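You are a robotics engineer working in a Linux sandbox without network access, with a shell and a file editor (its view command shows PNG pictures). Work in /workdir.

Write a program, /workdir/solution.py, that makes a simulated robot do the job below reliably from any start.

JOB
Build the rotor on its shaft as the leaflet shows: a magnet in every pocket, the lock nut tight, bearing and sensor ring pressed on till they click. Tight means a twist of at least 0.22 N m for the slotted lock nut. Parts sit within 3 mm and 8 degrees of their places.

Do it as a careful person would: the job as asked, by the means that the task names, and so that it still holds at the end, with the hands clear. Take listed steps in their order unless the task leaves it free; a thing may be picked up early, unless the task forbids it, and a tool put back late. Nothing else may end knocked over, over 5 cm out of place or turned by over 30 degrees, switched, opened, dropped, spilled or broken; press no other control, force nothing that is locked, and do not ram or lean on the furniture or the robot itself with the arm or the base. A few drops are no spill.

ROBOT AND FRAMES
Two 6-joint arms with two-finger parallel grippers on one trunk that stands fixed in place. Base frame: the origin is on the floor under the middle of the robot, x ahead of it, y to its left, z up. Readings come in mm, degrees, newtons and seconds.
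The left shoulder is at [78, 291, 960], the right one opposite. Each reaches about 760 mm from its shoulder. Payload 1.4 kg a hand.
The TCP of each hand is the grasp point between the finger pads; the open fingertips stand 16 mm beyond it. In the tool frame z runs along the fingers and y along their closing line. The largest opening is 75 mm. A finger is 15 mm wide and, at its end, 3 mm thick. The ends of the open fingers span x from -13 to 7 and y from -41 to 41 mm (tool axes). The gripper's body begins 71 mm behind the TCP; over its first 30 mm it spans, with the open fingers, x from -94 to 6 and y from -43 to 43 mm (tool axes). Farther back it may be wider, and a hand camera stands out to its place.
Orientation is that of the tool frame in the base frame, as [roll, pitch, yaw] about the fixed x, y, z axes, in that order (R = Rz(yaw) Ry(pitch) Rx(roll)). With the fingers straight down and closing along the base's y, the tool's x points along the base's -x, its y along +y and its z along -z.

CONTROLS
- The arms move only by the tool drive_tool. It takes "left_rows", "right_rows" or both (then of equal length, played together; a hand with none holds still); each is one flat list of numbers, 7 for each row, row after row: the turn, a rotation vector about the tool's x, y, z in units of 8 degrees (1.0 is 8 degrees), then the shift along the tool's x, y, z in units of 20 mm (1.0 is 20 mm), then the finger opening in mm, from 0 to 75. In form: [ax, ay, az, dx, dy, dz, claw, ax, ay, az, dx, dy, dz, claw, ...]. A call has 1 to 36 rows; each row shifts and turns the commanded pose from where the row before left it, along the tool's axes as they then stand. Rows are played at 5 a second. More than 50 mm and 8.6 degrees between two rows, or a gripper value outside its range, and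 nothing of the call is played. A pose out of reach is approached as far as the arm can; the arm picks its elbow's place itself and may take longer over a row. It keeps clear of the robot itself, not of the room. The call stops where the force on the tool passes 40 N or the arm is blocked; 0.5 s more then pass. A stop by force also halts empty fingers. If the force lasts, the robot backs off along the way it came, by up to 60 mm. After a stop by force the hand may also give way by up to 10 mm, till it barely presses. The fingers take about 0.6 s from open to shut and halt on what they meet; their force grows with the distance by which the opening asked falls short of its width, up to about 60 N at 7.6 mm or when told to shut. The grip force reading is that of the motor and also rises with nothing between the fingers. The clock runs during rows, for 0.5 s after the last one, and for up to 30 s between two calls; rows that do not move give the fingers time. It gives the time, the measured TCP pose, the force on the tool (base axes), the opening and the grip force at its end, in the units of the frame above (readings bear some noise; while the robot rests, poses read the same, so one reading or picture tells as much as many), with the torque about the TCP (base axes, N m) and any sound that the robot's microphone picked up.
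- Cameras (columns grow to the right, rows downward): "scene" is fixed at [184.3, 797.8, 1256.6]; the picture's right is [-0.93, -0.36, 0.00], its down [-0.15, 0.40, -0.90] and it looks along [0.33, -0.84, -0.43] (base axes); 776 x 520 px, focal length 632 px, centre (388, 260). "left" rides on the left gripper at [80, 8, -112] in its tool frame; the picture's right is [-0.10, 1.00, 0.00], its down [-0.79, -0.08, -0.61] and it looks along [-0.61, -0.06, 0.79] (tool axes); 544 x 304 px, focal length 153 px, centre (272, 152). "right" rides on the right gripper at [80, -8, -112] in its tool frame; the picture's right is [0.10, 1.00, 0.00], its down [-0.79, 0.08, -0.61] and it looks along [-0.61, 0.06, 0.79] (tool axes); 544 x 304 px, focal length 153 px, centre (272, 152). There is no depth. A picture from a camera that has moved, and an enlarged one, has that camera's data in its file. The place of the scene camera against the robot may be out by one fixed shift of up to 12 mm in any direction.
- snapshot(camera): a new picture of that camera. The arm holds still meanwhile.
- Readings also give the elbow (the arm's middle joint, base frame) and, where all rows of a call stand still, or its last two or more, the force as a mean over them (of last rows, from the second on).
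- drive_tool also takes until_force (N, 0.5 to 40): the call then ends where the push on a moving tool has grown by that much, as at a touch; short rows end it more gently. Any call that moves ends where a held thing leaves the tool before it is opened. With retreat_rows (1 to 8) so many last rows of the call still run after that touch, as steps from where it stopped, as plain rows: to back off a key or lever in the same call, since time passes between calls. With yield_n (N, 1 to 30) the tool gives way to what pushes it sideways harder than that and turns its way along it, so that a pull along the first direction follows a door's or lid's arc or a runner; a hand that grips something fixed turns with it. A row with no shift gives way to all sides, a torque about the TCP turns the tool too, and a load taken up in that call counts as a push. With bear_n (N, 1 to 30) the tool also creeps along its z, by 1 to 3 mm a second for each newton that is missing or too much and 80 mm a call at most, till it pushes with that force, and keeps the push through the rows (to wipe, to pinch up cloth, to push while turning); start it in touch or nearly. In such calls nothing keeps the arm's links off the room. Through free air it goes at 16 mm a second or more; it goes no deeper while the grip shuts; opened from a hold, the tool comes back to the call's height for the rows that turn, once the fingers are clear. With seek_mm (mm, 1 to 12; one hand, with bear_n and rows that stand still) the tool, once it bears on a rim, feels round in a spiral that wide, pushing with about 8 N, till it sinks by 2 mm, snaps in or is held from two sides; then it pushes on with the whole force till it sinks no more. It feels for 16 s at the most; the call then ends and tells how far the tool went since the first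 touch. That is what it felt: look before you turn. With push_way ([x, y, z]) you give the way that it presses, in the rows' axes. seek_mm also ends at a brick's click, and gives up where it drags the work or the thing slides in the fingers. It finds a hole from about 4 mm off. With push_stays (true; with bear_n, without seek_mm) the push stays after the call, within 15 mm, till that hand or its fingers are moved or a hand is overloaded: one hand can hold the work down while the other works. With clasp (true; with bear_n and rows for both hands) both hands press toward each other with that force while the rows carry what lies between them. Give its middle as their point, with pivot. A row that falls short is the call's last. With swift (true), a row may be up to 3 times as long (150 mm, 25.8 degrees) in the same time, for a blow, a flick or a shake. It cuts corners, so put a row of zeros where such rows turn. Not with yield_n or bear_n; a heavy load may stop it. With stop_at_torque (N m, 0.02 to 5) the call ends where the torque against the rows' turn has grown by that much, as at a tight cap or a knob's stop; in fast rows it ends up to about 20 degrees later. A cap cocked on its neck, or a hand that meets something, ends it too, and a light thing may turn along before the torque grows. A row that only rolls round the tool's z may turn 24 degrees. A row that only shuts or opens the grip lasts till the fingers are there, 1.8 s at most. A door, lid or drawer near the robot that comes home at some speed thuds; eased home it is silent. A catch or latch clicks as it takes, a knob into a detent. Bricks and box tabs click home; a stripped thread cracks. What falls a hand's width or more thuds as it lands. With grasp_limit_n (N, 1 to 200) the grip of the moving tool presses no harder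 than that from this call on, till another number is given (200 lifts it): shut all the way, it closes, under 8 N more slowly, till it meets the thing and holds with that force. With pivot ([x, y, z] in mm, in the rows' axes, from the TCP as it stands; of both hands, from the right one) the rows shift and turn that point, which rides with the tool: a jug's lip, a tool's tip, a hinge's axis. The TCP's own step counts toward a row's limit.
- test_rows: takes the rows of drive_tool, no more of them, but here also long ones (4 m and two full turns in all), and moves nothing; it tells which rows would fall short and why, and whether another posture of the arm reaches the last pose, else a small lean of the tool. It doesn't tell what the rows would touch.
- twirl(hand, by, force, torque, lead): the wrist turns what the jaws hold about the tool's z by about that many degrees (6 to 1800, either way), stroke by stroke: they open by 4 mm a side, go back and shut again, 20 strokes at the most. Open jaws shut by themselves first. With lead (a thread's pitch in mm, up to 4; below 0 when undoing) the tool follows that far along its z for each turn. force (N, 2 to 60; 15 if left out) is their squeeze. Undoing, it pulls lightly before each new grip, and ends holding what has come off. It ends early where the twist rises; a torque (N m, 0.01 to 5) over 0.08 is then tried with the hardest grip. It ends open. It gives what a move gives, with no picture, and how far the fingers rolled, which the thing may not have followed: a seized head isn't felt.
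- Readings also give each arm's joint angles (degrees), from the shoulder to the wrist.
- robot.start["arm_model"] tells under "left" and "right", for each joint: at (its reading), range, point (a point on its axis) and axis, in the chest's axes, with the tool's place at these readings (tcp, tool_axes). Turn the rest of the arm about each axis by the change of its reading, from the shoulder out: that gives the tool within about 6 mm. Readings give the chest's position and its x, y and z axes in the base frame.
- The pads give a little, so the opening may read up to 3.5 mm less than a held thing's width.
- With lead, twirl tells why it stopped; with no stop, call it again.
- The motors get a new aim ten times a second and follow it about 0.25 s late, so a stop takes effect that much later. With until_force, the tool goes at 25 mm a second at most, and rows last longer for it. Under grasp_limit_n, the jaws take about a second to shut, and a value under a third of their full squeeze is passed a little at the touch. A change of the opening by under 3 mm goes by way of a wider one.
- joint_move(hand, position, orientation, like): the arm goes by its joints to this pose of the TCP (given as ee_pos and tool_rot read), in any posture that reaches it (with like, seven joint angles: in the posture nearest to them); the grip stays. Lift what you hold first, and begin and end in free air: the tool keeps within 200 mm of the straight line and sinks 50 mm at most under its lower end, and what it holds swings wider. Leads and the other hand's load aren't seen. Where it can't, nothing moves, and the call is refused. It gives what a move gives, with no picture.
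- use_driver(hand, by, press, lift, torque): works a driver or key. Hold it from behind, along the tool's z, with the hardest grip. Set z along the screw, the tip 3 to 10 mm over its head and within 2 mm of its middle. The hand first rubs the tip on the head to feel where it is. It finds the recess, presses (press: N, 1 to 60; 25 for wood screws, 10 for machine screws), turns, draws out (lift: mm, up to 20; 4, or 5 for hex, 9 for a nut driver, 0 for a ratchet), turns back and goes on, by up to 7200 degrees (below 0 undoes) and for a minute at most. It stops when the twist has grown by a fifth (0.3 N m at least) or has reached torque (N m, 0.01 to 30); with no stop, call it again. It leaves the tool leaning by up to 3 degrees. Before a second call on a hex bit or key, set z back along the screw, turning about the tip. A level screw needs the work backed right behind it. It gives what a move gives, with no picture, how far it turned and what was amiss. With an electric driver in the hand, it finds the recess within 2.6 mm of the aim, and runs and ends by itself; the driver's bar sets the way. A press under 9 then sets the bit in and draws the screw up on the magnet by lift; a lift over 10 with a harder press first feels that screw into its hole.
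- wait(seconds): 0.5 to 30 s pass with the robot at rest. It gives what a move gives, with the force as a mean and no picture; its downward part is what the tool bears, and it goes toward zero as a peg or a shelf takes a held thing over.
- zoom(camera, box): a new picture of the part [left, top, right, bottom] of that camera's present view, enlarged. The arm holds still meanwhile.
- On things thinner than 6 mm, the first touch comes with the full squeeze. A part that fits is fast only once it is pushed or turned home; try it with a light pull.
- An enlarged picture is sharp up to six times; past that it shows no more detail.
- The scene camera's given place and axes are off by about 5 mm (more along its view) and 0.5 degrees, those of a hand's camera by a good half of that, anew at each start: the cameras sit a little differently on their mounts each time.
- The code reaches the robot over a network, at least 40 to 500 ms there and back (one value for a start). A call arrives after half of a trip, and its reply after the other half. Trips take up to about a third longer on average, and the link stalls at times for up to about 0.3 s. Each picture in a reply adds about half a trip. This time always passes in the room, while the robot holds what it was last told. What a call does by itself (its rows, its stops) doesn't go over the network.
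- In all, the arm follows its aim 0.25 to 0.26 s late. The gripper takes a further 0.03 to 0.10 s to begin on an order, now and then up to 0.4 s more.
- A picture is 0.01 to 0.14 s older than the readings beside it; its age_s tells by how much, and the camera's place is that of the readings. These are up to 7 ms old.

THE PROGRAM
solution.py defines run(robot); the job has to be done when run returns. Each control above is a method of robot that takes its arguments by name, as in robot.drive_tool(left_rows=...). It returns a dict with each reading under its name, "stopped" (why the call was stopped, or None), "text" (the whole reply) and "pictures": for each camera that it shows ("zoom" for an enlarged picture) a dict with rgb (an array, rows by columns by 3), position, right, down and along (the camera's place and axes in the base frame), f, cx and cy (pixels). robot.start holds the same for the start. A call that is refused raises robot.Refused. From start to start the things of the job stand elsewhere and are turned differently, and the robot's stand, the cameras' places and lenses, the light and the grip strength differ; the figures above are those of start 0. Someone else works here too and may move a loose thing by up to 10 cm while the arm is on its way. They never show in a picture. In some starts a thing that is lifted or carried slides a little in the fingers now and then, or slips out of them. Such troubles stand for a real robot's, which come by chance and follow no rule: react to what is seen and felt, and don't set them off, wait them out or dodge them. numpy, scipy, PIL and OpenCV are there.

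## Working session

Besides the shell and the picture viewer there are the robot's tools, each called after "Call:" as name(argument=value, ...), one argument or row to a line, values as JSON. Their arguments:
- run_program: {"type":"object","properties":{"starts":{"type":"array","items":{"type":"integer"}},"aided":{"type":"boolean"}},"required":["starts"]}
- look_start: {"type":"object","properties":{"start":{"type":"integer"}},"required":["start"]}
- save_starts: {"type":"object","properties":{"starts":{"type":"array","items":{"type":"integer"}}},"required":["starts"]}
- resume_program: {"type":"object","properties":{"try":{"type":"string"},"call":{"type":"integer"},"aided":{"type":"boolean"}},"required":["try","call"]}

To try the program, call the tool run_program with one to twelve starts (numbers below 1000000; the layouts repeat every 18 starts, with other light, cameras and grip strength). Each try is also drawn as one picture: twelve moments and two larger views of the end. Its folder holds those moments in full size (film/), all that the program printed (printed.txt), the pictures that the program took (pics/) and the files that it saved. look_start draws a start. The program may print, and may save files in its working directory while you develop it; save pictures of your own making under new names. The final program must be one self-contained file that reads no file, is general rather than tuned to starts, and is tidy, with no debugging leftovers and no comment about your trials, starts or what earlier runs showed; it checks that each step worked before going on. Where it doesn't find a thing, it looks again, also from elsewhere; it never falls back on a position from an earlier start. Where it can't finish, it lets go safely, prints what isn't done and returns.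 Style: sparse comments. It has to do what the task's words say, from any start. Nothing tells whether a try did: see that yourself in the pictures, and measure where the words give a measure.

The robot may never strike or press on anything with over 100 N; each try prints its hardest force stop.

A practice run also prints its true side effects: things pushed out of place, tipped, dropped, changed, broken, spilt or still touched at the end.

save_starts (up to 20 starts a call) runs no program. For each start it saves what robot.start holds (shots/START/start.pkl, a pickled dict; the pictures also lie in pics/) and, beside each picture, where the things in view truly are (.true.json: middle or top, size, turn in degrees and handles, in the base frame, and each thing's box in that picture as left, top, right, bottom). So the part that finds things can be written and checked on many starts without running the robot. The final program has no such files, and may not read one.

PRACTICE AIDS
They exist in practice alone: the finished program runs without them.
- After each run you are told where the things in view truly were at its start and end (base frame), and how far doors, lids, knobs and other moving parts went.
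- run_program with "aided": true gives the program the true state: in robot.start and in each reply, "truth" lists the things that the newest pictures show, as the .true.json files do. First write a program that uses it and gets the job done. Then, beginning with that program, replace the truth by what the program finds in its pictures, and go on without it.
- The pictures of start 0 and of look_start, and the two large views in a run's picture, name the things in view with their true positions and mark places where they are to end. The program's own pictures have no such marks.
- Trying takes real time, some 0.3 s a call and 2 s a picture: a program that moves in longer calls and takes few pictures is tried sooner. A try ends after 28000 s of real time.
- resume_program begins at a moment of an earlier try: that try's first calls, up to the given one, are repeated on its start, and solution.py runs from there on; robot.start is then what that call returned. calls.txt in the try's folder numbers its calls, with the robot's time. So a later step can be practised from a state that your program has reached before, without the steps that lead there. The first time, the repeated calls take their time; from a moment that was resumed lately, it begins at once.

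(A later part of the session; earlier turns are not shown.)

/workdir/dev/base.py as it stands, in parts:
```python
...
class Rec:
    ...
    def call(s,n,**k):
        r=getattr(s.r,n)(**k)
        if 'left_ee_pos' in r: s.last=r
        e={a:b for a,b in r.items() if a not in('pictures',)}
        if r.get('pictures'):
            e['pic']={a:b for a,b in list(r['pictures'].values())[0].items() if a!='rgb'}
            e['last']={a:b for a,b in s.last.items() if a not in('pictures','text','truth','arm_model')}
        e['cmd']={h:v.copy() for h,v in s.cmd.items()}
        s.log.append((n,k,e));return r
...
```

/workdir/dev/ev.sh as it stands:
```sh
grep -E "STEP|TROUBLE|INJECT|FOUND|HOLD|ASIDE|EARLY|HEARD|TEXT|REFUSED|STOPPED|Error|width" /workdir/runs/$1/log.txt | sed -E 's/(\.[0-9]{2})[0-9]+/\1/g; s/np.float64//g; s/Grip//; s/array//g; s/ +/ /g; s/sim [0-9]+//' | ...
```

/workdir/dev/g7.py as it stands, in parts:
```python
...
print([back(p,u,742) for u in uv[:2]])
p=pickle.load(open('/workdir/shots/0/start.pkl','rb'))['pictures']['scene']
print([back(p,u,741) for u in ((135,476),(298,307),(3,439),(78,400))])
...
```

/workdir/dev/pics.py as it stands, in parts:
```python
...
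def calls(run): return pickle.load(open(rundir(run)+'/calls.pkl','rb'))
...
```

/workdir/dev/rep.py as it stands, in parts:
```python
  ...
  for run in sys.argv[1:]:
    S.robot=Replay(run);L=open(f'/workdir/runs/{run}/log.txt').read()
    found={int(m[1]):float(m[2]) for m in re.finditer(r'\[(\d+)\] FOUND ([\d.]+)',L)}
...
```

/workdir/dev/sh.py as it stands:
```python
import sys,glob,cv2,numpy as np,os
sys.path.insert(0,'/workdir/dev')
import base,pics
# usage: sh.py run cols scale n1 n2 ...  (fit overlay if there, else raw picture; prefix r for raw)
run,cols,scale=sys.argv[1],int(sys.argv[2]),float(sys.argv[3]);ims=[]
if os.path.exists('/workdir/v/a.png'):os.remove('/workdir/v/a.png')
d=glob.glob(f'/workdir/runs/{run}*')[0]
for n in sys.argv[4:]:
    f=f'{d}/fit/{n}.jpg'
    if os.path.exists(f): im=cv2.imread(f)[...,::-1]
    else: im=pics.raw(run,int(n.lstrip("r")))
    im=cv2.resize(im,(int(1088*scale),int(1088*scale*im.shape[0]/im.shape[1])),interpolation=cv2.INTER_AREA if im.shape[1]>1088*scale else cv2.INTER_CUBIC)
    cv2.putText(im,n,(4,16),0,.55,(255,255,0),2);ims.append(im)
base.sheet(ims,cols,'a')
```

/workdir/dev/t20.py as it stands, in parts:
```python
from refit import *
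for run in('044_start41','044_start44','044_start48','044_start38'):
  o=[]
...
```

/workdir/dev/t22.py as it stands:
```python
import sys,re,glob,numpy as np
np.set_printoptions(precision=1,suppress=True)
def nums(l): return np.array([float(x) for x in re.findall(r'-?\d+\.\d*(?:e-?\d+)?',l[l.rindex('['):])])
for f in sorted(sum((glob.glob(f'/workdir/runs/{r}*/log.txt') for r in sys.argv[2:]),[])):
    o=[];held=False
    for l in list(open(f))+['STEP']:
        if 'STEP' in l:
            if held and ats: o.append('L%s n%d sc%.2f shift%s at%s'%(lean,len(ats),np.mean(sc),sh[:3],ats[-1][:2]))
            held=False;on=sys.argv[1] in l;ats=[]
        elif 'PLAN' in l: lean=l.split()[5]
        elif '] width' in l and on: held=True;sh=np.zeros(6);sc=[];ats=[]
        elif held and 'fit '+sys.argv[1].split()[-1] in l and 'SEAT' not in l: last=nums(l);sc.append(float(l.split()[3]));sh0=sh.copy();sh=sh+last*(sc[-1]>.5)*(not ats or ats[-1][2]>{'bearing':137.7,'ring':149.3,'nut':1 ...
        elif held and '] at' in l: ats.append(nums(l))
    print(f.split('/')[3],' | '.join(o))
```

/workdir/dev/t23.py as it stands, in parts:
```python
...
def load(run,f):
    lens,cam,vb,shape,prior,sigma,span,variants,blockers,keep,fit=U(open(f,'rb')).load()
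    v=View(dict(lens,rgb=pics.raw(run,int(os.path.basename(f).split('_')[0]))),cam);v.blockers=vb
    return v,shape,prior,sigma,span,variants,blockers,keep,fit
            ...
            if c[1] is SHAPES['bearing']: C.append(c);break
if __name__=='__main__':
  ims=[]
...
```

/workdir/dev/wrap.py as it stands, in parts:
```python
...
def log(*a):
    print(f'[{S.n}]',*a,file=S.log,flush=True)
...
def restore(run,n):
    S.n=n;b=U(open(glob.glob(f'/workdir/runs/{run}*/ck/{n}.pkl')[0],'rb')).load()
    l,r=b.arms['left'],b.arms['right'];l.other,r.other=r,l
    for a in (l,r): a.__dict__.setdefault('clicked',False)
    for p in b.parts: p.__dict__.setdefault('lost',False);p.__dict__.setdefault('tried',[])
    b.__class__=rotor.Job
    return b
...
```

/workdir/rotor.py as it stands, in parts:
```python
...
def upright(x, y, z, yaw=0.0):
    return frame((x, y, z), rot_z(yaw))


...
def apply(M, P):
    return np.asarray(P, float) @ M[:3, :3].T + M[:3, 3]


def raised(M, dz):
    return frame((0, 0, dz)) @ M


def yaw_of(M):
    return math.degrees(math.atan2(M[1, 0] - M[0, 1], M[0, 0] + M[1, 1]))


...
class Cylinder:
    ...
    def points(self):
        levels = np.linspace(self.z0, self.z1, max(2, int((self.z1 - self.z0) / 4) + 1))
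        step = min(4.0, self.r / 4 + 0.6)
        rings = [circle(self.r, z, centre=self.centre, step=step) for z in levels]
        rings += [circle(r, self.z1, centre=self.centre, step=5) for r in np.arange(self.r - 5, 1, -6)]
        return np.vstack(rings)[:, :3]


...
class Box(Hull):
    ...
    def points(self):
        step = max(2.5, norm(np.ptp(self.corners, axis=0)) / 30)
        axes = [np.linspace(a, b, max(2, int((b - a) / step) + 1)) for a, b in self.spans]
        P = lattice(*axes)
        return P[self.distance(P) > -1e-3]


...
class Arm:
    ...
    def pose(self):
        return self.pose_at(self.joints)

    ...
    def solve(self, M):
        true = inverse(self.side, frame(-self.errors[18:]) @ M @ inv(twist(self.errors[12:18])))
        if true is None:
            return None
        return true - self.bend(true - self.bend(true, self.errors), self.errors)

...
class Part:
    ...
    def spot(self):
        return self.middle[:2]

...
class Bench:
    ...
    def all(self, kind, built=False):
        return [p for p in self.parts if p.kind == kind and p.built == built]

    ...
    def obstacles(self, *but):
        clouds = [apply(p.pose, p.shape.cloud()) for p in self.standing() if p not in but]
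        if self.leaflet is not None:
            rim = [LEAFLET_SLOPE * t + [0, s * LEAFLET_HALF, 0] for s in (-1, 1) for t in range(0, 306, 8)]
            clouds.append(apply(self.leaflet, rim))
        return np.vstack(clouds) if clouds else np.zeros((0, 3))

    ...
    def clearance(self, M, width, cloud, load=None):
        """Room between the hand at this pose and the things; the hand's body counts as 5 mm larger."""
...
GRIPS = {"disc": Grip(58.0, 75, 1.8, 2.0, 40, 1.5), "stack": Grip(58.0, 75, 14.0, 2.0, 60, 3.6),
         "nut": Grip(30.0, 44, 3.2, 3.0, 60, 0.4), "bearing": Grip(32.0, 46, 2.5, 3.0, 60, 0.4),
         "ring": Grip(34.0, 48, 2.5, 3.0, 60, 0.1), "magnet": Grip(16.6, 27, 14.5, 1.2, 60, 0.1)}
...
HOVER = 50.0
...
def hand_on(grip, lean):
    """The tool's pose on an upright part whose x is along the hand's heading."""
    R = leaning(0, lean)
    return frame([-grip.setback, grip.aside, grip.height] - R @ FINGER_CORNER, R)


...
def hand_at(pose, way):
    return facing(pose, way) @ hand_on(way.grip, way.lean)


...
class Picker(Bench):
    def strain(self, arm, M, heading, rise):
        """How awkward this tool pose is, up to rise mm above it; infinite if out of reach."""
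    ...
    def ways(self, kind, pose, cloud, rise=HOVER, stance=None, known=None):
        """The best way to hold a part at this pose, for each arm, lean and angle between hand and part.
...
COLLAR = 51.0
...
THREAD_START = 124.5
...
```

```bash
cd /workdir; sh dev/ev.sh 046_start70 140 | awk '/STEP upper disc/{p=1}p' | head -24; awk '/STEP upper disc/{p=1}p' runs/046_start70/log.txt | grep -v CHECK | sed -E 's/ +/ /g' | cut -c1-150 | head -48; for s in 65 67 68 71 72; do echo == $s; sh dev/ev.sh 046_start$s 140 | grep -A2 TROUBLE | head -8; done
```

```text
[448] STEP upper disc | real 600 
[466] width 0.0
[466] TROUBLE the fingers missed a disc | real 646 
[477] FOUND disc 0.92 [613.12 15.44 738.23] 0.08
[477] STEP upper disc | real 658 
[493] width 0.2
[493] TROUBLE the fingers missed a disc | real 705 
[504] FOUND disc 0.93 [614.02 14.44 738.49] 0.96
[504] STEP upper disc | real 717 
[520] width 0.0
[520] TROUBLE the fingers missed a disc | real 761 
[531] FOUND disc 0.23 [631.08 -10.57 754.08] 3.26
[535] HEARD thud, thud, thud
[551] FOUND disc 0.29 [531.14 1.98 753.08] 5.00
[562] FOUND disc 0.26 [548.73 23.91 766.71] 44.63
[573] FOUND disc 0.33 [550.85 -17.92 761.53] 43.86
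[582] FOUND disc 0.33 [527.07 6.14 774.76] 41.57
[593] FOUND disc 0.27 [570.54 191.3 740.56] 1.75
[604] FOUND disc 0.35 [ 477.34 -130.69 740.75] 39.09
[615] FOUND disc 0.31 [525.15 277.89 736.59] 15.09
[626] FOUND disc 0.34 [ 464.77 -218.01 743.99] 1.16
[682] FOUND disc 0.21 [569.15 -23.53 751.32] 40.01
[702] FOUND disc 0.15 [551.64 -29.18 750.05] 2.06
[713] FOUND disc 0.16 [548.5 24.97 766.05] 1.83
[448] STEP upper disc | real 600 sim 743
[449] PLAN disc 19.688860817507898 left 45 58.0 -66.96490497927864 -40.073153171908515 False
[450] mv r dq [-67.6 -35. 6.7 51.6 -0.2 -1.2] err [ 0.18 0.42 -0.6 0.03 -1.08 -0.59] mm [ 0.76 -2.88 1.24]
[452] mv l dq [-56.1 75.6 -46.6 -49. -29.6 -35.2] err [ 0.12 -0.18 0.25 -0.29 0.05 0.16] mm [0.83 1.06 0.73]
[454] fit disc 0.95 122 [ 1.1 0.04 -3.01 -0.5 -0.01 0.11]
[455] mv l dq [-0.2 3.9 2.2 -5.9 0.1 0.1] err [ 0.17 -0.06 -0.24 -0.15 0.21 -0. ] mm [2.93 1.4 2.08]
[456] fit disc 0.94 121 [ 1.15 0.14 -0.31 -0.52 -0.09 -0.56]
[457] mv l dq [-0.3 0.1 0.3 0. -0.1 0.1] err [ 0.25 -0.16 -0.01 -0.29 0.14 0.09] mm [2.85 2.07 2.03]
[458] mv l dq [ 0. 0.3 0. 0.1 -0.9 0.3] err [ 0. -0.18 -0.07 -0.09 0.69 -0.1 ] mm [2.32 1.17 1.76]
[459] mv l dq [ 0. 0.2 0. 0.2 -0.7 0.1] err [ 0. -0.17 0.04 -0.16 0.35 -0.09] mm [1.48 0.51 1.44]
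[460] mv l dq [ 0. 0.2 0. 0.1 -0.4 0.1] err [ 0.01 -0.06 -0.13 -0.1 0.09 -0.08] mm [ 1.41 -0.12 1.5 ]
[461] mv l dq [-0.3 1. 0.3 -0.9 0.7 -0.2] err [ 0.26 -0.97 -0.24 0.83 -0.73 0.25] mm [ 1.37 0.14 10.46]
[462] mv l dq [-0.3 1.1 0.3 -1. 0.7 -0.2] err [ 0.26 -1.19 -0.14 0.86 -0.63 0.25] mm [ 1.64 0.31 11.96]
[463] mv l dq [-0.3 1.2 0.1 -0.9 0.6 -0.2] err [ 0.26 -1.01 -0.5 1.03 -0.63 0.17] mm [ 2.25 0.12 11.93]
[464] mv l dq [-0.3 1. 0.5 -1. 0.6 -0.2] err [ 0.26 -1.01 -0.57 1.14 -0.63 0.13] mm [ 2.26 0.14 12.15]
[465] mv l dq [-0.3 1. 0.6 -1.1 0.6 -0.1] err [ 0.26 -1.09 -0.43 1.04 -0.63 0.12] mm [ 2.2 0.17 12.32]
[466] width 0.0
[466] TROUBLE the fingers missed a disc | real 646 sim 785
[468] mv l dq [ 0. -3.5 -1.3 4.8 -0. -0. ] err [-0. 0.24 -0.54 0.26 0. -0.15] mm [ 0.97 -0.32 0.26]
[469] mv l dq [ 4.8 5.1 -24.3 37.1 0.8 -16.6] err [ 0.14 -0.15 1.5 -1.02 0.3 -0.05] mm [-0.25 2.45 -5.86]
[472] mv l dq [-9.8 -7.5 1.7 21. 29.1 54.7] err [ 0.06 -0.06 2.48 0.44 0.19 -0.1 ] mm [-8.88 5.93 -8.77]
[475] mv l dq [-14.1 2.8 2.1 -11.7 17.6 62.7] err [-0.16 0.29 1.18 -0.32 -0.05 0.11] mm [-4.1 1.41 -7.96]
[477] fit disc 0.93 125 [ 1.78 -2.12 -2.5 -0.28 0.31 -117.81]
[477] fit disc 0.90 19 [ -0.46 -1.04 0.11 -0.53 2.44 -163.98]
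[477] fit disc 0.93 125 [ 0.67 0.23 -0.72 -0.32 -0.16 -0.12]
[477] fit disc 0.94 109 [ 0.06 -0.4 0.71 -0.23 -0.05 -0.45]
[477] fit disc 0.91 20 [ 2.05 -3.88 3.61 -2.23 1.72 0.03]
[477] FOUND disc 0.9297919359496297 [613.12 15.44 738.23] 0.08983736737601594
[477] STEP upper disc | real 658 sim 802
[478] PLAN disc 24.385023582877942 left 45 58.0 -67.70896222526001 -40.073153171908515 False
[479] mv l dq [ 20.6 -0.7 14.1 -40.2 -48.5 -100. ] err [-0.02 0.01 0.95 -0.28 -0.21 -0.34] mm [-3.37 0.63 -5.13]
[481] fit disc 0.94 121 [ 0.67 -1.25 -1.2 -0.53 0.02 0.24]
[482] mv l dq [-0.1 3. 2.1 -6.1 0.4 0.6] err [ 0.07 -0.22 -0.2 -0.2 0.37 -0.07] mm [3.25 0.66 3.48]
[483] fit disc 0.94 119 [ 1.21 0.06 -0.15 -0.51 -0.05 -0.42]
[484] mv l dq [-0.2 0.2 0.3 0.1 -0.3 0.2] err [ 0.2 -0.08 -0.24 -0.06 0.3 0.15] mm [2.88 1.9 2.03]
[485] mv l dq [ 0. 0.2 0. 0.1 -0.9 0.1] err [ 0. -0.24 0.04 -0.22 0.93 -0.13] mm [2.84 1.69 1.76]
[486] mv l dq [ 0. 0.2 0. 0.2 -0.9 0.1] err [ 0. -0.06 -0.15 -0.18 0.32 -0.13] mm [2.07 0.21 1.49]
[487] mv l dq [ 0. 0.1 0. 0.3 -0.3 0.1] err [ 0.04 -0.03 -0.17 -0.28 0.11 -0.11] mm [ 2.26 -0.03 1.68]
[488] mv l dq [-0.2 0.9 0.7 -1.1 0.5 -0.2] err [ 0.24 -0.81 -0.71 1.12 -0.54 0.15] mm [ 2.33 0.14 10.92]
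[489] mv l dq [-0.2 1. 0.7 -1.3 0.5 -0.2] err [ 0.24 -0.99 -0.62 1.22 -0.54 0.15] mm [ 2.17 0.2 12.08]
[490] mv l dq [-0.2 1. 0.6 -1.2 0.5 -0.2] err [ 0.24 -0.97 -0.68 1.22 -0.54 0.15] mm [ 2.42 0.1 12.25]
[491] mv l dq [-0.2 1. 0.7 -1.2 0.5 -0.2] err [ 0.24 -1.01 -0.56 1.14 -0.54 0.15] mm [ 2.24 0.17 12.11]
[492] mv l dq [-0.2 1. 0.6 -1.1 0.5 -0.2] err [ 0.24 -1.07 -0.46 1.01 -0.54 0.1 ] mm [ 2.41 0.14 12.33]
[493] width 0.2
[493] TROUBLE the fingers missed a disc | real 705 sim 842
[495] mv l dq [ 0. -3.5 -1.3 4.8 -0. -0. ] err [-0. 0.45 -0.93 0.68 0. -0.03] mm [ 0.67 -0.25 -0.22]
[496] mv l dq [ 6. 0.6 -15.3 32.8 1. -18. ] err [ 0.23 0.32 -0.47 -0.06 -0.09 -0.16] mm [ 2.19 1.48 -0.48]
[499] mv l dq [-11.2 -4.1 -5. 23.4 29.9 56.3] err [-0.05 0.39 -1.42 0.58 0.01 0.02] mm [ 1.48 -1.26 2.7 ]
== 65
[651] TROUBLE a bearing slipped out of the left hand | real 1104 
[662] FOUND bearing 0.17 [434.37 324.56 732.87] 0.58
[676] FOUND bearing 0.60 [576.6 328.35 739.01] 0.36
== 67
[703] TROUBLE a bearing does not go down the shaft | real 1229 
[705] ASIDE 5.94e-05 [405. 105. 740. 0. 0. -30.] False 42.14
[713] STEP bearing | real 1245 
== 68
[525] TROUBLE a nut is not where it was | real 737 
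[536] FOUND nut 0.15 [356.29 72.84 732.11] 49.25
[549] FOUND nut 0.81 [338.13 73.2 741.44] 0.18
== 71
[308] TROUBLE a stack is not where it was | real 451 
[319] FOUND stack 0.19 [465.42 -2.24 744.44] 33.79
[341] FOUND stack 0.93 [495.69 39.19 739.3 ] 0.57
--
[760] TROUBLE a bearing does not go down the shaft | real 1371 
[762] ASIDE 5.90e-05 [405. 105. 740. 0. 0. -30.] False 44.33
[770] STEP bearing | real 1388 
== 72
[518] TROUBLE the fingers missed a disc | real 777 
[529] FOUND disc 0.20 [ 373.48 -128.62 760.39] 40.57
[540] FOUND disc 0.94 [ 284.7 -256.62 738.42] 0.56
```

```bash
cd /workdir && sh dev/ev.sh 046_start0 140 | grep -E "EARLY|TROUBLE|lock|TEXT" | head -5; grep -E "fit nut" runs/046_start0/log.txt | head -5;  grep -E "PLAN nut" runs/046_start72/log.txt
```

```text
[520] STEP lock nut | real 730 
[521] TROUBLE a nut lies where no hand can take it | real 740 
[523] STEP lock nut | real 744 
[524] TROUBLE a nut lies where no hand can take it | real 757 
[526] STEP lock nut | real 762 
[73]   fit nut 0.44 53 [ 11.98 -14.55  -1.35  -3.54   2.12 -42.19]
[74]   fit nut 0.31 77 [10.84  1.27 -3.14  0.31 -0.46 18.36]
[80]   fit nut 0.32 112 [12.32 11.53 -2.31  0.81  1.28  0.46]
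[87]   fit nut 0.70 129 [ 23.03 -21.34 -13.42   1.78   0.24  45.52]
[583] PLAN nut 36.91276300821836 right 55 30.0 21.8845611953543 50.0 [360.  45.]
[603] PLAN nut 0.012939195088997728 left 25 30.0 320.42470384141205 -29.746858030472353 False
```

```bash
cd /workdir && python3 dev/sh.py 046_start70 2 0.7 454 456 r521 r524 r527 r530 2>&1 | tail -1; python3 - <<'E'
import pickle
for c in pickle.load(open('/workdir/runs/046_start70/calls.pkl','rb')):
    if 517<c[0]<537: print(c[0],c[1],c[3].get('left_ee_pos'),c[3].get('left_gripper_width'),c[3].get('left_contact_force'),[ (t['centre']) for t in c[3].get('truth',[]) if 'disc' in t['name']] if isinstance(c[3].get('truth'),list) else '')
E
```

```text
ValueError: 521 is not in list
518 drive_tool [615.9, 13.5, 768.5] 63.5 [1.1, 0.6, 5.0] [[530.0, 0.0, 795.0], [614.0, 15.0, 744.0]]
519 drive_tool [615.9, 13.4, 768.3] 63.4 [-1.7, 1.0, 5.6] [[530.0, 0.0, 795.0], [614.0, 15.0, 744.0]]
520 drive_tool [612.2, 15.8, 760.3] 0.0 [-0.9, 0.5, 3.1] [[530.0, 0.0, 795.0], [614.0, 15.0, 744.0]]
521 drive_tool [613.9, 14.3, 763.0] 8.3 [0.4, -0.2, 2.7] [[530.0, 0.0, 795.0], [617.0, 16.0, 744.0]]
522 drive_tool [605.7, 18.5, 785.2] 8.8 [-0.1, -0.3, -2.8] [[530.0, 0.0, 795.0], [607.0, 20.0, 764.0]]
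523 drive_tool [598.2, 86.5, 831.8] 8.9 [-0.8, -0.6, -1.0] [[530.0, 0.0, 795.0], [597.0, 86.0, 815.0]]
524 joint_move [595.2, 87.7, 827.5] 8.9 [-0.1, -0.6, -1.5] [[530.0, 0.0, 795.0], [594.0, 88.0, 810.0]]
525 zoom None None None [[530.0, 0.0, 795.0], [594.0, 88.0, 810.0]]
526 drive_tool [488.5, 67.1, 870.8] 9.1 [2.7, -1.1, 0.9] [[530.0, 0.0, 795.0], [483.0, 76.0, 855.0]]
527 joint_move [487.8, 67.6, 870.1] 9.2 [-3.4, 1.0, -2.4] [[530.0, 0.0, 795.0], [483.0, 76.0, 853.0]]
528 zoom None None None [[530.0, 0.0, 795.0], [484.0, 76.0, 855.0]]
529 drive_tool [465.6, -50.8, 824.1] 9.2 [-1.2, 1.3, 0.2] [[530.0, 0.0, 795.0], [465.0, -42.0, 805.0]]
530 joint_move [465.5, -50.7, 823.9] 9.3 [-2.7, 4.1, -1.5] [[530.0, 0.0, 795.0], [465.0, -42.0, 805.0]]
531 zoom None None None [[530.0, 0.0, 795.0], [465.0, -42.0, 805.0]]
532 drive_tool [254.7, 434.3, 1042.9] 10.0 [1.5, 0.0, -0.4] [[530.0, 0.0, 795.0], [254.0, 428.0, 1026.0]]
533 joint_move [254.6, 434.3, 1042.9] 10.1 [1.1, -0.1, -0.5] [[530.0, 0.0, 795.0], [254.0, 428.0, 1026.0]]
534 snapshot None None None [[530.0, 0.0, 795.0], [254.0, 428.0, 1026.0]]
535 drive_tool [329.1, 198.7, 1006.8] 0.1 [-3.2, 1.1, -2.1] [[530.0, 0.0, 795.0], [162.0, 172.0, 50.0]]
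536 joint_move [329.1, 197.4, 1006.6] 0.1 [-2.8, 1.1, -1.9] [[530.0, 0.0, 795.0], [162.0, 172.0, 50.0]]
```

```bash
cd /workdir/dev && cat > t25.py <<'E'
from wrap import *
from rotor import *
for run,n in(('046_start0',520),('046_start72',None)):
    if n is None: n=[int(l[1:l.index(']')]) for l in open(f'/workdir/runs/{run}/log.txt') if 'STEP lock' in l][0]
    b=restore(run,n);nut=b.all('nut')[0];a=b.arms['right'];print(run,nut.spot,a.errors[[0,1,2,3,4,5,18,19,20]],b.leaflet[:2,3],yaw_of(b.leaflet))
    for lean in(50,55,57,60):
        o=[]
        for h in(10,20,30):
            M=upright(*nut.pose[:3,3],h)@hand_on(GRIPS['nut'],lean)
            qs=[a.solve(raised(M,z)) for z in(0,HOVER)]
            o.append('h%d q3 %s cl %.1f'%(h,[None if q is None else round(q[2]) for q in qs],b.clearance(M,44,b.obstacles(nut))))
        print(lean,o)
import pickle
print([(j.get('range')) for j in pickle.load(open('/workdir/shots/0/start.pkl','rb'))['arm_model']['right']['joints']])
E
python3 t25.py; cd ..; awk '/STEP lock nut/{p=1}p' runs/046_start72/log.txt | grep -v CHECK | sed -E 's/ +/ /g' | cut -c1-150 | head -24
```

```text
046_start0 [739.03 -77.34] [-0.   -0.42 -0.34 -0.5  -0.25  0.29 -0.95  1.23  1.78] [652. 192.] 2.0
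50 ['h10 q3 [None, None] cl 7.3', 'h20 q3 [None, None] cl 6.0', 'h30 q3 [None, None] cl 11.4']
55 ['h10 q3 [24, 25] cl 2.0', 'h20 q3 [27, 28] cl 2.0', 'h30 q3 [None, 17] cl 2.0']
57 ['h10 q3 [34, 35] cl -4.0', 'h20 q3 [35, 37] cl -4.0', 'h30 q3 [30, 32] cl -4.0']
60 ['h10 q3 [42, 44] cl -12.8', 'h20 q3 [44, 45] cl -12.8', 'h30 q3 [40, 42] cl -12.8']
046_start72 [734.58 -73.07] [-0.07 -0.08 -0.29 -0.46 -0.21  0.22 -1.03  1.58  1.79] [654. 189.] 3.5000000000000004
50 ['h10 q3 [None, None] cl 3.8', 'h20 q3 [None, None] cl 10.8', 'h30 q3 [None, None] cl 15.7']
55 ['h10 q3 [29, 30] cl 2.0', 'h20 q3 [32, 32] cl 2.0', 'h30 q3 [25, 26] cl 2.0']
57 ['h10 q3 [37, 38] cl -4.0', 'h20 q3 [39, 40] cl -4.0', 'h30 q3 [35, 36] cl -4.0']
60 ['h10 q3 [45, 46] cl -12.8', 'h20 q3 [46, 48] cl -12.8', 'h30 q3 [43, 45] cl -12.8']
[582] STEP lock nut | real 872 sim 1087
[583] PLAN nut 36.91276300821836 right 55 30.0 21.8845611953543 50.0 [360. 45.]
[584] mv l dq [ 62.4 -43.2 15.9 34.9 -6.7 -7.8] err [-0.16 -0.04 -0.23 0.01 -0.2 -0.03] mm [ 1.16 -0.69 1.25]
[586] mv r dq [ 52.6 90.3 -68.1 -60.4 4.1 2.4] err [ 0.04 -0.27 0.71 -0.4 0.06 -0.03] mm [-0.82 0.44 -0.81]
[588] fit nut 0.81 170 [-2.38 -1.01 -5.03 -0.46 0.2 -0.07]
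[589] mv r dq [ 0.1 3.5 2.5 -5.9 -0.1 -0. ] err [ 0.03 0.19 -0.49 0.81 -0.28 0.03] mm [-0.89 -0.78 -1.1 ]
[590] fit nut 0.74 155 [-0.72 0.54 -0.47 -0.71 0.32 -1.3 ]
[591] mv r dq [ 0.1 1.5 -0.2 -1.8 0.2 -0.1] err [-0.05 -0.44 0.3 -0.55 -0.17 -0.21] mm [ 2.2 -0.31 4.6 ]
[592] mv r dq [ 0.1 0.7 -0.4 0.4 0.2 0.2] err [-0.02 0.73 -1.33 0.71 -0. 0.02] mm [ 0.71 -0.05 -1.11]
[593] width 28.1
[594] mv r dq [-0. -4.7 1.6 3.1 -0. -0. ] err [ 0. -0.13 -0.55 0.36 0. 0.01] mm [1.33 0.42 4.46]
[595] fit nut 0.78 133 [-0.15 0.1 0.73 -0.94 0.38 1.31]
[596] mv r dq [ 30.2 -47. 101.5 -54.7 -1.6 -1.5] err [ 0.19 0.04 0.63 -0.14 -0.17 -0.09] mm [-3.49 -2.31 -2.92]
[597] fit nut 0.78 132 [ 0.08 0.19 -0.02 -0.12 -0.13 0.69]
[598] mv r dq [-0.3 6.3 -1. -5.8 0.3 -0. ] err [-0.1 -0.15 -0.04 0.57 -0.03 0.01] mm [ 0.03 -1.26 -0.45]
[599] mv r dq [0. 0.5 0. 0. 0. 0. ] err [ 0. -0.28 0.01 -0.16 0. -0. ] mm [0.91 1.01 2.43]
[600] mv r dq [0. 0.3 0. 0. 0. 0. ] err [ 0. -0.11 0.02 -0.54 0. 0. ] mm [1.27 1.41 2.37]
[601] mv r dq [0. 0.3 0. 0. 0. 0. ] err [ 0. -0.31 -0. -0.02 0. 0. ] mm [0.78 0.87 2.34]
[603] mv r dq [-0. -8.2 0.5 7.7 -0. 0. ] err [-0.03 -0.06 0.13 -0.48 0.06 -0. ] mm [0.51 0.53 1.29]
[603] PLAN nut 0.012939195088997728 left 25 30.0 320.42470384141205 -29.746858030472353 False
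[604] mv r dq [-82.9 -42.6 -35.7 117.4 -2.4 -0.5] err [ 0.33 -0.24 0.25 -0.27 -0.22 -0.73] mm [ 0.75 1.03 -0.15]
[606] mv l dq [-75.9 36.7 17. -62.3 -0.6 -7.1] err [-0.18 -0.03 -0.01 0.08 -0.45 0.15] mm [-1.9 -1.85 0.12]
[608] fit nut 0.79 171 [ 0.43 -6.48 1.36 -0.25 0.06 0.72]
[609] mv l dq [-0.5 6. 1. -7.1 0.8 0.5] err [ 0.11 0.19 -0.03 0.26 0.02 0.03] mm [-0.53 1.58 -1.39]Traceback (most recent call last):
  File "/workdir/dev/t25.py", line 14, in <module>
    print([(j.get('range')) for j in pickle.load(open('/workdir/shots/0/start.pkl','rb'))['arm_model']['right']['joints']])
                                     ~~~~~~~~~~~~~~~~~~~~~~~~~~~~~~~~~~~~~~~~~~~~~~~~~~~~~~~~~~~~~~~~~~~~~~~~~~^^^^^^^^^^
KeyError: 'joints'
```

```bash
cd /workdir/dev && cat > t26.py <<'E'
from wrap import *
from rotor import *
def first(run): return restore(run,[int(l[1:l.index(']')]) for l in open(f'/workdir/runs/{run}/log.txt') if 'STEP lower disc' in l][0])
RUNS=[os.path.basename(d) for r in('044_start38','044_start44','045','046') for d in sorted(glob.glob(f'/workdir/runs/{r}*'))]
if __name__=='__main__':
  for run in RUNS:
    b=first(run);o=[]
    rotor_=apply(b.fixture.pose, Cylinder(29, COLLAR, THREAD_START).points())
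    for p in b.parts:
        if p.kind in GRIPS and not p.tray:
            r=[]
            for cloud in(b.obstacles(p),np.vstack([b.obstacles(p),rotor_])):
                w=min(b.ways(p.kind,p.pose,cloud).values(),key=lambda w:w.cost,default=None)
                r.append('--' if w is None else '%s%d c%.0f room%.1f%s'%(w.arm.side[0],w.lean,w.cost,min(b.clearance(raised(hand_at(p.pose,w),z),w.grip.opening,cloud) for z in(0,12,30)),'T'*(w.grip.opening<w.grip.width+7)))
            if w is None or w.cost>4: o.append('%s(%d,%d) %s'%(p.kind,*p.spot,' > '.join(r)))
    print(int(run.split('start')[1])%18,'; '.join(o),flush=True)
E
python3 t26.py
```

```text
2 nut(750,-154) r55 c11 room2.0 > r55 c11 room2.0
8 
1 
4 
5 
6 
7 
9 
10 
12 
0 nut(739,-77) -- > --
11 
13 
14 
15 
16 disc(612,18) l35 c16 room-1.2T > l45 c17 room-1.7T
17 
0 nut(734,-73) r55 c17 room2.0 > r55 c17 room2.0
```

```bash
cd /workdir/dev && cat > t27.py <<'E'
from t26 import *
b=first('046_start70');p=[d for d in b.all('disc') if d.spot[0]>600][0];print(p.spot,b.fixture.spot,yaw_of(p.pose),[(q.kind,q.spot.round()) for q in b.parts if q.kind!='magnet'],b.leaflet[:2,3],yaw_of(b.leaflet))
cloud=b.obstacles(p)
for arm in b.arms.values():
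  for h in range(-80,91,10):
    o=[]
    for lean in range(25,56,5):
        M=upright(*p.pose[:3,3],h)@hand_on(GRIPS['disc'],lean);s=b.strain(arm,M,h,HOVER)
        o.append('    --    ' if s==math.inf else '%2.0f/%4.1f/%4.1f'%(s,*[min(b.clearance(raised(M,z),w,cloud) for z in(0,12,30)) for w in(75,64)]))
    if any('/' in x for x in o): print(arm.side[0],h,' '.join(o))
E
python3 t27.py; cd ..; python3 dev/sh.py 046_start70 2 0.7 454 456
```

```text
[612.1   18.95] [529.91  -0.01] -116.96490497927864 [('fixture', array([530.,  -0.])), ('tray', array([563., 240.])), ('tray', array([ 450., -169.])), ('stack', array([365.,  24.])), ('stack', array([ 671., -423.])), ('disc', array([358., 327.])), ('disc', array([612.,  19.])), ('bearing', array([487., 502.])), ('ring', array([ 448., -312.])), ('nut', array([ 560., -207.]))] [712. 117.] -0.5
l -80     --         --         --         --         --      3/-9.6/-9.6  1/-13.8/-13.8
l -70     --         --         --      6/-2.0/-1.8  1/-2.0/-1.8  1/-10.6/-10.6  1/-13.8/-13.8
l -60     --         --     10/-2.1/-1.7  1/-2.1/-1.6  0/-2.1/-1.5  0/-2.0/-1.4  0/-1.9/-1.3
l -50     --         --      2/-1.2/-2.6  0/-1.2/-2.6  0/-1.6/-2.6  0/-1.6/-2.6  0/-1.6/-2.6
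l -40     --         --      1/-2.1/-1.7  0/-2.1/-1.7  0/-3.6/-1.7  0/-5.2/-1.9  0/-5.5/-3.3
l -30     --         --      0/-4.1/-4.1  0/-4.1/-4.1  0/-4.1/-4.1  0/-6.9/-6.9  0/-9.1/-9.1
l -20     --         --      0/-10.0/-10.0  0/-14.0/-14.0  0/-15.8/-15.8  0/-15.8/-15.8  0/-15.8/-15.8
l -10     --         --      1/-10.4/-10.4  0/-12.7/-12.7  0/-17.8/-17.8  0/-21.3/-21.3  0/-25.5/-25.5
l 0     --         --      4/-11.6/-11.6  0/-23.7/-23.7  0/-25.8/-25.8  0/-27.5/-27.5  0/-27.5/-27.5
l 10     --         --         --      2/-24.7/-24.7  0/-36.9/-36.9  0/-36.9/-36.9  0/-33.1/-33.1
l 20     --         --         --         --      3/-33.0/-33.0  1/-34.4/-34.4  1/-32.0/-32.0
l 30     --         --         --         --         --         --      5/-24.9/-24.9
r -20     --         --         --         --         --         --      5/-15.8/-15.8
r -10     --         --         --         --     11/-17.8/-17.8  1/-21.3/-21.3  1/-25.5/-25.5
r 0     --         --         --         --      1/-25.8/-25.8  0/-27.5/-27.5  0/-27.5/-27.5
r 10     --         --         --      3/-24.7/-24.7  0/-36.9/-36.9  0/-36.9/-36.9  0/-33.1/-33.1
r 20     --         --         --      1/-25.0/-25.0  0/-33.0/-33.0  0/-34.4/-34.4  0/-32.0/-32.0
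r 30     --         --         --      1/-18.7/-18.7  0/-21.8/-21.8  0/-21.9/-21.9  0/-24.9/-24.9
r 40     --         --         --      1/-14.2/-14.2  0/-18.5/-18.5  0/-20.8/-20.8  0/-23.3/-23.3
r 50     --         --         --      3/-10.9/-10.9  0/-11.0/-11.0  0/-11.0/-11.0  0/-11.0/-11.0
r 60     --         --         --         --      1/-3.3/-3.3  0/-6.3/-4.7  0/-7.6/-5.6
r 70     --         --         --         --     14/-2.0/-2.6  1/-2.5/-2.7  1/-4.2/-2.7
r 80     --         --         --         --         --         --      7/-2.2/-1.4
```

View /workdir/v/a.png

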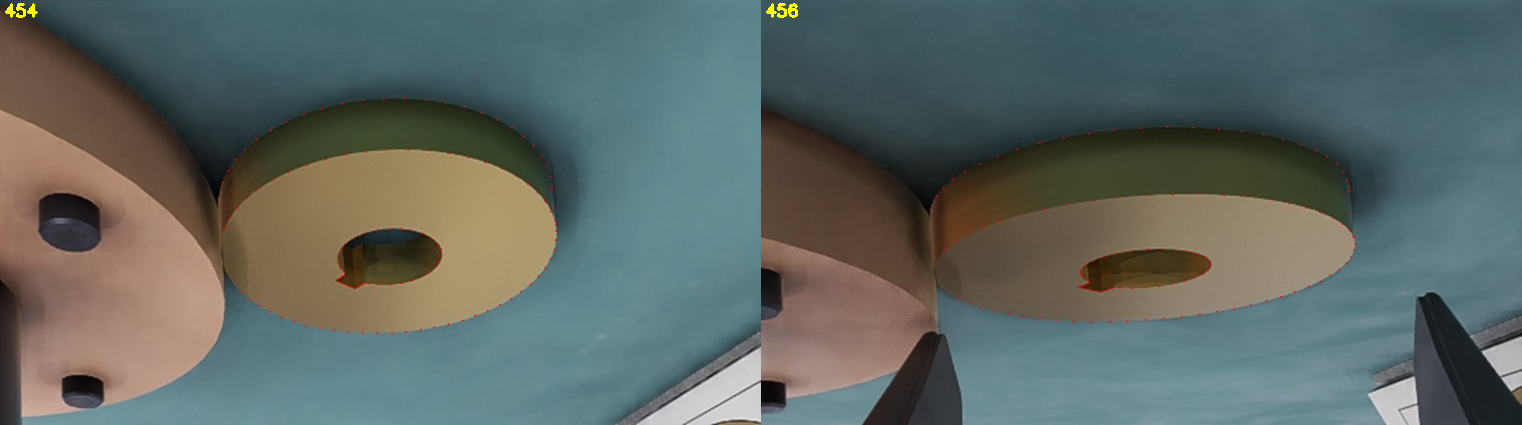

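```bash
cd /workdir && python3 dev/t22.py bearing 046 2>/dev/null; for s in 67 71; do awk '/STEP bearing/,/TROUBLE/' runs/046_start$s/log.txt | grep -E "PLAN|\] at |mv|width" | sed -E 's/ +/ /g' | cut -c1-130 | awk '/width/{p=1}p' | head -22; done;  awk '/STEP bearing/,/TROUBLE/' runs/046_start65/log.txt | sed -E 's/ +/ /g' | cut -c1-170 | head -16
```

```text
046_start0 
046_start65 L15 n5 sc0.77 shift[1.8 0.  1.9] at[-0.1  0.3]
046_start67 L40 n24 sc0.57 shift[1.5 5.9 4.8] at[ -1.6 -13.8] | L30 n4 sc0.71 shift[ 0.  -1.   1.8] at[0.1 0.7]
046_start68 L20 n4 sc0.77 shift[ 0.  -0.1  0.6] at[-0.2  0.1]
046_start69 L20 n7 sc0.78 shift[0.6 0.2 0.5] at[-0.5 -0. ]
046_start70 
046_start71 L40 n24 sc0.56 shift[-5.6  0.2  2.2] at[-3.4  0.3] | L25 n3 sc0.79 shift[0.1 1.1 0.7] at[ 0.2 -0.1]
046_start72 L20 n5 sc0.80 shift[ 2.6 -0.4  0.2] at[0.4 0.1]
[644] width 30.3
[645] mv l dq [ 0. -3. -2.3 5.2 -0. -0. ] err [-0. -0.17 0.13 -0.11 0. 0. ] mm [ 0.23 -0.07 0.92]
[647] mv l dq [-16.4 -29.4 26.6 -24.2 39.4 71.5] err [ 0.01 0.51 0.07 0.06 -0.06 -0.12] mm [-0.7 0.44 -5.2 ]
[648] at [ 0.67 5.05 162.85 1.2 -0.94 -0. ]
[649] mv l dq [ 0.3 0.3 1.2 -2.8 -0.8 0.4] err [-0.02 0.36 -0.48 0.21 -0.22 0.1 ] mm [ 0.46 -1.4 -0.59]
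[650] mv l dq [ 0. 0. 0. 0.3 0.3 -0.1] err [ 0. -0.09 -0.05 -0.13 0.2 0.14] mm [ 0.91 -0.01 1.42]
[651] mv l dq [ 0. 0. 0. 0.2 -0.2 -0.1] err [ 0. -0.01 0.01 0.16 -0.2 0.12] mm [-0.88 -0.23 -0.31]
[652] mv l dq [ 0. 0. 0. -0.2 0.2 -0.1] err [ 0. 0.03 -0.03 0.12 0.21 0.13] mm [ 0.01 0.61 -0.31]
[653] at [ 1.27 1.56 156.88 0.59 -0.65 0.23]
[654] mv l dq [ 0. -0. 0. -0.4 -0.4 0. ] err [ 0. 0.09 -0.2 0.3 -0.24 -0.04] mm [-0.58 -0.41 -0.2 ]
[655] mv l dq [ 0. 0. 0. -0.1 0.2 0. ] err [ 0. -0.03 0.04 -0.11 0.18 -0.01] mm [0.49 0.31 0.25]
[656] mv l dq [ 0. 0. 0. 0.1 -0.2 0. ] err [ 0. -0.11 0.19 0.42 0.01 -0.02] mm [-1.88 1.26 -1.09]
[657] mv l dq [ 0. 0. 0. -0.6 -0. 0. ] err [ 0. 0.19 -0.12 0.15 0.01 -0.01] mm [-0.1 0.12 -1.26]
[658] at [ 0.01 0.22 157.62 0.01 -0.31 0. ]
[659] mv l dq [ 0.1 1.1 3. -4.1 -0.3 0.1] err [-0.01 -0.77 -1.71 -0.24 0.02 -0.09] mm [ 8.02 -5.05 18.61]
[660] at [ -0.6 -7.86 157.38 -3.2 0.04 -0.06]
[661] mv l dq [ 0.1 0.7 -3.1 5.6 -0.1 0.1] err [-0. 0.21 -0.47 0.01 -0.07 0.17] mm [ 1.43 -1.32 1.1 ]
[662] mv l dq [ 0. -0. 0. 0.5 0.1 -0.2] err [ 0. -0.02 -0.08 -0.16 0.12 0.18] mm [ 0.92 -0.33 1.03]
[663] mv l dq [ 0. 0.1 0. 0.2 -0.1 -0.2] err [ 0. -0. 0.09 -0.16 -0.03 -0.49] mm [ 0.32 0.12 -0.2 ]
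[664] at [ 0.58 -2.05 156.52 1.46 -0.43 -0.39]
[665] mv l dq [-0. -0.6 6.4 -7.2 -0. 0.6] err [ 0.02 -1.1 -1.58 0.02 0.02 -0.03] mm [ 7.08 -4.23 20.32]
[666] at [ -0.01 -6.33 157.42 -3.29 0.3 -0.01]
[704] width 30.3
[705] mv l dq [-0. -4.4 -0.8 5.2 0. 0. ] err [ 0. 0.14 -0.08 0.05 0.02 -0. ] mm [-0.09 0.03 -0.95]
[707] mv l dq [-43.3 -2.4 -27.5 29.4 -5.5 -4.7] err [-0.12 0.22 -0.51 0.12 -0.32 -0.03] mm [-0.15 -2.46 0.95]
[708] at [ -0.19 -3. 168.26 -0.62 0.76 -0. ]
[709] mv l dq [ 0.2 -0.6 3.8 -4.1 0.2 -0.4] err [-0.01 0.21 -0.75 0.39 0.12 -0.03] mm [ 1.33 -0.56 1.97]
[710] mv l dq [ 0. 0.1 0. 0.3 -0.1 0. ] err [ 0. 0.3 -0.36 0.13 0.01 -0.02] mm [ 0.61 -0.38 -0.91]
[711] mv l dq [ 0. 0. 0. 0.2 -0. 0. ] err [ 0. -0.14 0.21 -0.24 0.01 -0.03] mm [ 0.16 -0.07 0.58]
[712] at [ -1.13 0.5 157.47 0.57 0.28 -0.02]
[713] mv l dq [ 0.1 0.7 3.5 -4.4 -0.5 0.3] err [ 0.14 -0.89 -1.46 1.04 -0.56 0.16] mm [ 2.39 -2.01 16.22]
[714] at [ -1.53 0.48 155.26 0.5 -2.67 -0.11]
[715] mv l dq [-0.2 3.5 -8.3 7.5 0.4 0.1] err [ 0.21 -0.11 0.27 0.39 -0.19 -0. ] mm [-1.04 2.64 -1.35]
[716] mv l dq [ 0. -0. 0. -0.6 -0.4 0.2] err [ 0. -0.12 0.18 0.63 0.26 -0.05] mm [-1.88 2.24 -1.22]
[717] mv l dq [ 0. 0. 0. -0.8 -0.3 0.1] err [ 0. 0.06 -0.06 0.67 -0.02 -0.07] mm [-1.87 1.28 -1.53]
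[718] mv l dq [ 0. -0. 0. -0.6 0. 0.1] err [ 0. -0.24 0.23 0.35 -0.02 -0.08] mm [-1.6 1.1 0.24]
[719] at [ -1.23 -0.07 155.93 -0.63 1.49 -0.1 ]
[720] mv l dq [-0.1 -1.1 7.2 -7.6 0.3 0. ] err [ 0.1 -1.42 -1.24 1.83 -0.2 0.12] mm [ 0.03 0.36 18.39]
[721] at [ -0.86 -0.03 156.22 0.28 -1.66 0.05]
[722] mv l dq [-0.1 2.5 -0.9 0.1 0.2 -0.1] err [-0.03 -1.74 -0.4 0.94 0.13 0.02] mm [-0.01 0.09 18.04]
[723] at [ -0.97 0.06 156.1 0.81 -1.11 0.08]
[724] mv l dq [ 0.1 2.1 -0. -0.8 -0.5 0.2] err [ 0.14 -1.5 -1.05 1.5 -0.4 0.06] mm [ 0.32 0.13 18.72]
[725] at [ -0.76 0.03 155.87 -0.25 -1.09 -0.08]
[726] mv l dq [-0.2 1.6 0.8 -1.5 0.6 -0.1] err [ 0.09 -1.73 -0.62 1.46 -0.12 0.15] mm [-0.64 1.01 18.31]
[640] STEP bearing | real 1092 sim 1165
[640] CHECKPOINT real 1092
[640] PLAN bearing 0.012674212822324667 left 15 32.0 20.00002851432394 -29.629045576252736 False
[641] mv l dq [ 42. -20.1 57.3 -29.7 12.7 27.2] err [ 0.51 -0.33 -0.52 1.46 -0.12 -0.43] mm [-2.35 1.69 2.83]
[643] fit bearing 0.70 165 [-1.11 0.73 1.27 0.44 0.17 0. ]
[644] mv l dq [ -0.3 7.1 3. -10.1 -0. -0.1] err [-0.06 -0.02 0.3 -0.36 0.03 0.06] mm [-0.59 -0.49 -0.7 ]
[645] fit bearing 0.79 165 [ 0.92 0.41 0.34 0.65 -0.18 -0. ]
[646] mv l dq [ 0.1 2.3 0. -2.2 -0. -0.1] err [-0.03 0.04 0.52 -0.25 -0.26 -0.32] mm [-2.66 -1.64 -1.55]
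[647] mv l dq [ 0. 0. 0. -0.7 0.3 0.3] err [ 0. -0.09 -0.01 -0.02 0.19 0.02] mm [0.21 0.65 0.4 ]
[648] width 30.8
[649] mv l dq [ 0. -7.1 -2.4 9.4 0. 0. ] err [-0. 0.09 -0.08 0.15 -0. 0.02] mm [-0.25 -0.1 -0.16]
[650] fit bearing 0.77 144 [ 0.67 0.29 0.76 0.82 -0.3 0. ]
[651] HEARD thud
[651] TEXT drive_tool stopped in row 12 (left hand): the held thing left the tool; the commanded pose is now the measured one | left joints allow a turn about the tool's 
[651] TROUBLE a bearing slipped out of the left hand | real 1104 sim 1183
[676] STEP bearing | real 1129 sim 1219
```

```bash
cd /workdir && for s in 67 71; do awk '/STEP bearing/,/TROUBLE/' runs/046_start$s/log.txt | grep -E "PLAN|fit|width" | sed -E 's/ +/ /g' | cut -c1-130 | head -13; done; python3 dev/sh.py 046_start67 2 0.7 658 660; cp v/a.png v/b.png; python3 dev/sh.py 046_start71 2 0.7 712 714; python3 -c "
import cv2,numpy as np
cv2.imwrite('v/a.png',np.vstack([cv2.imread('v/b.png'),cv2.imread('v/a.png')]))"
```

```text
[636] PLAN bearing 15.78387533149997 left 40 32.0 269.9999984225471 -30.0048579459622 False
[639] fit bearing 0.84 167 [-1.11 -1.93 -1.55 -0.3 0.18 -0. ]
[641] fit bearing 0.65 167 [-0.04 -0.5 0.2 -0.23 0.06 -0. ]
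[644] width 30.3
[646] fit bearing 0.59 140 [ 0.09 -0.56 2.49 0.01 -0.57 0. ]
[648] fit bearing 0.53 145 [ 0.78 3.98 1.54 0.93 -0.79 -0. ]
[648] fit Shape 0.75 171 [-0.38 -0.9 -0.6 -0.36 0.1 0. ]
[653] fit bearing 0.58 146 [ 0.16 0.79 0.17 0.05 -0.56 -0. ]
[653] fit Shape 0.79 158 [ 0.34 -0.38 0.16 -0.22 0.09 -0. ]
[658] fit bearing 0.55 146 [ 0.09 0.37 0.2 -0.2 0.05 0. ]
[658] fit Shape 0.79 158 [-0.18 -0.99 -0.63 -0.36 0.18 -0. ]
[660] fit bearing 0.59 147 [ 0.12 0.38 0.09 0.31 -0.05 -0. ]
[660] fit Shape 0.75 165 [-0.82 -1.12 -1.91 -1.05 0.64 0. ]
[694] PLAN bearing 14.04036811631643 left 40 32.0 10.00000932814752 -40.24893834018384 False
[699] fit bearing 0.83 166 [-1.06 4.38 -2.01 1.03 0.37 0. ]
[701] fit bearing 0.66 167 [-0.19 -0.54 -0.43 1. 0.58 0. ]
[704] width 30.3
[706] fit bearing 0.56 140 [ 0.73 0.27 0.24 1.06 0.73 -0. ]
[708] fit bearing 0.55 141 [-1.11 -0.21 0.49 -0.57 1.2 0. ]
[708] fit Shape 0.70 183 [-0.15 0.7 -0.8 -0.24 0.09 0. ]
[712] fit bearing 0.54 144 [-1.73 0.03 0.43 0.47 0.15 -0. ]
[712] fit Shape 0.75 158 [-0.42 -0.55 -0.62 -0.51 0.17 -0. ]
[714] fit bearing 0.56 146 [-1.46 0.2 0.55 0.6 0.23 -0. ]
[714] fit Shape 0.72 153 [-1.04 -1. -1.94 -1.52 1.32 -0. ]
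[719] fit bearing 0.57 146 [-0.43 -0.02 0.06 0.31 0.39 -0. ]
[719] fit Shape 0.76 160 [ 0.05 0.35 0.42 -0.6 0.71 -0. ]
```

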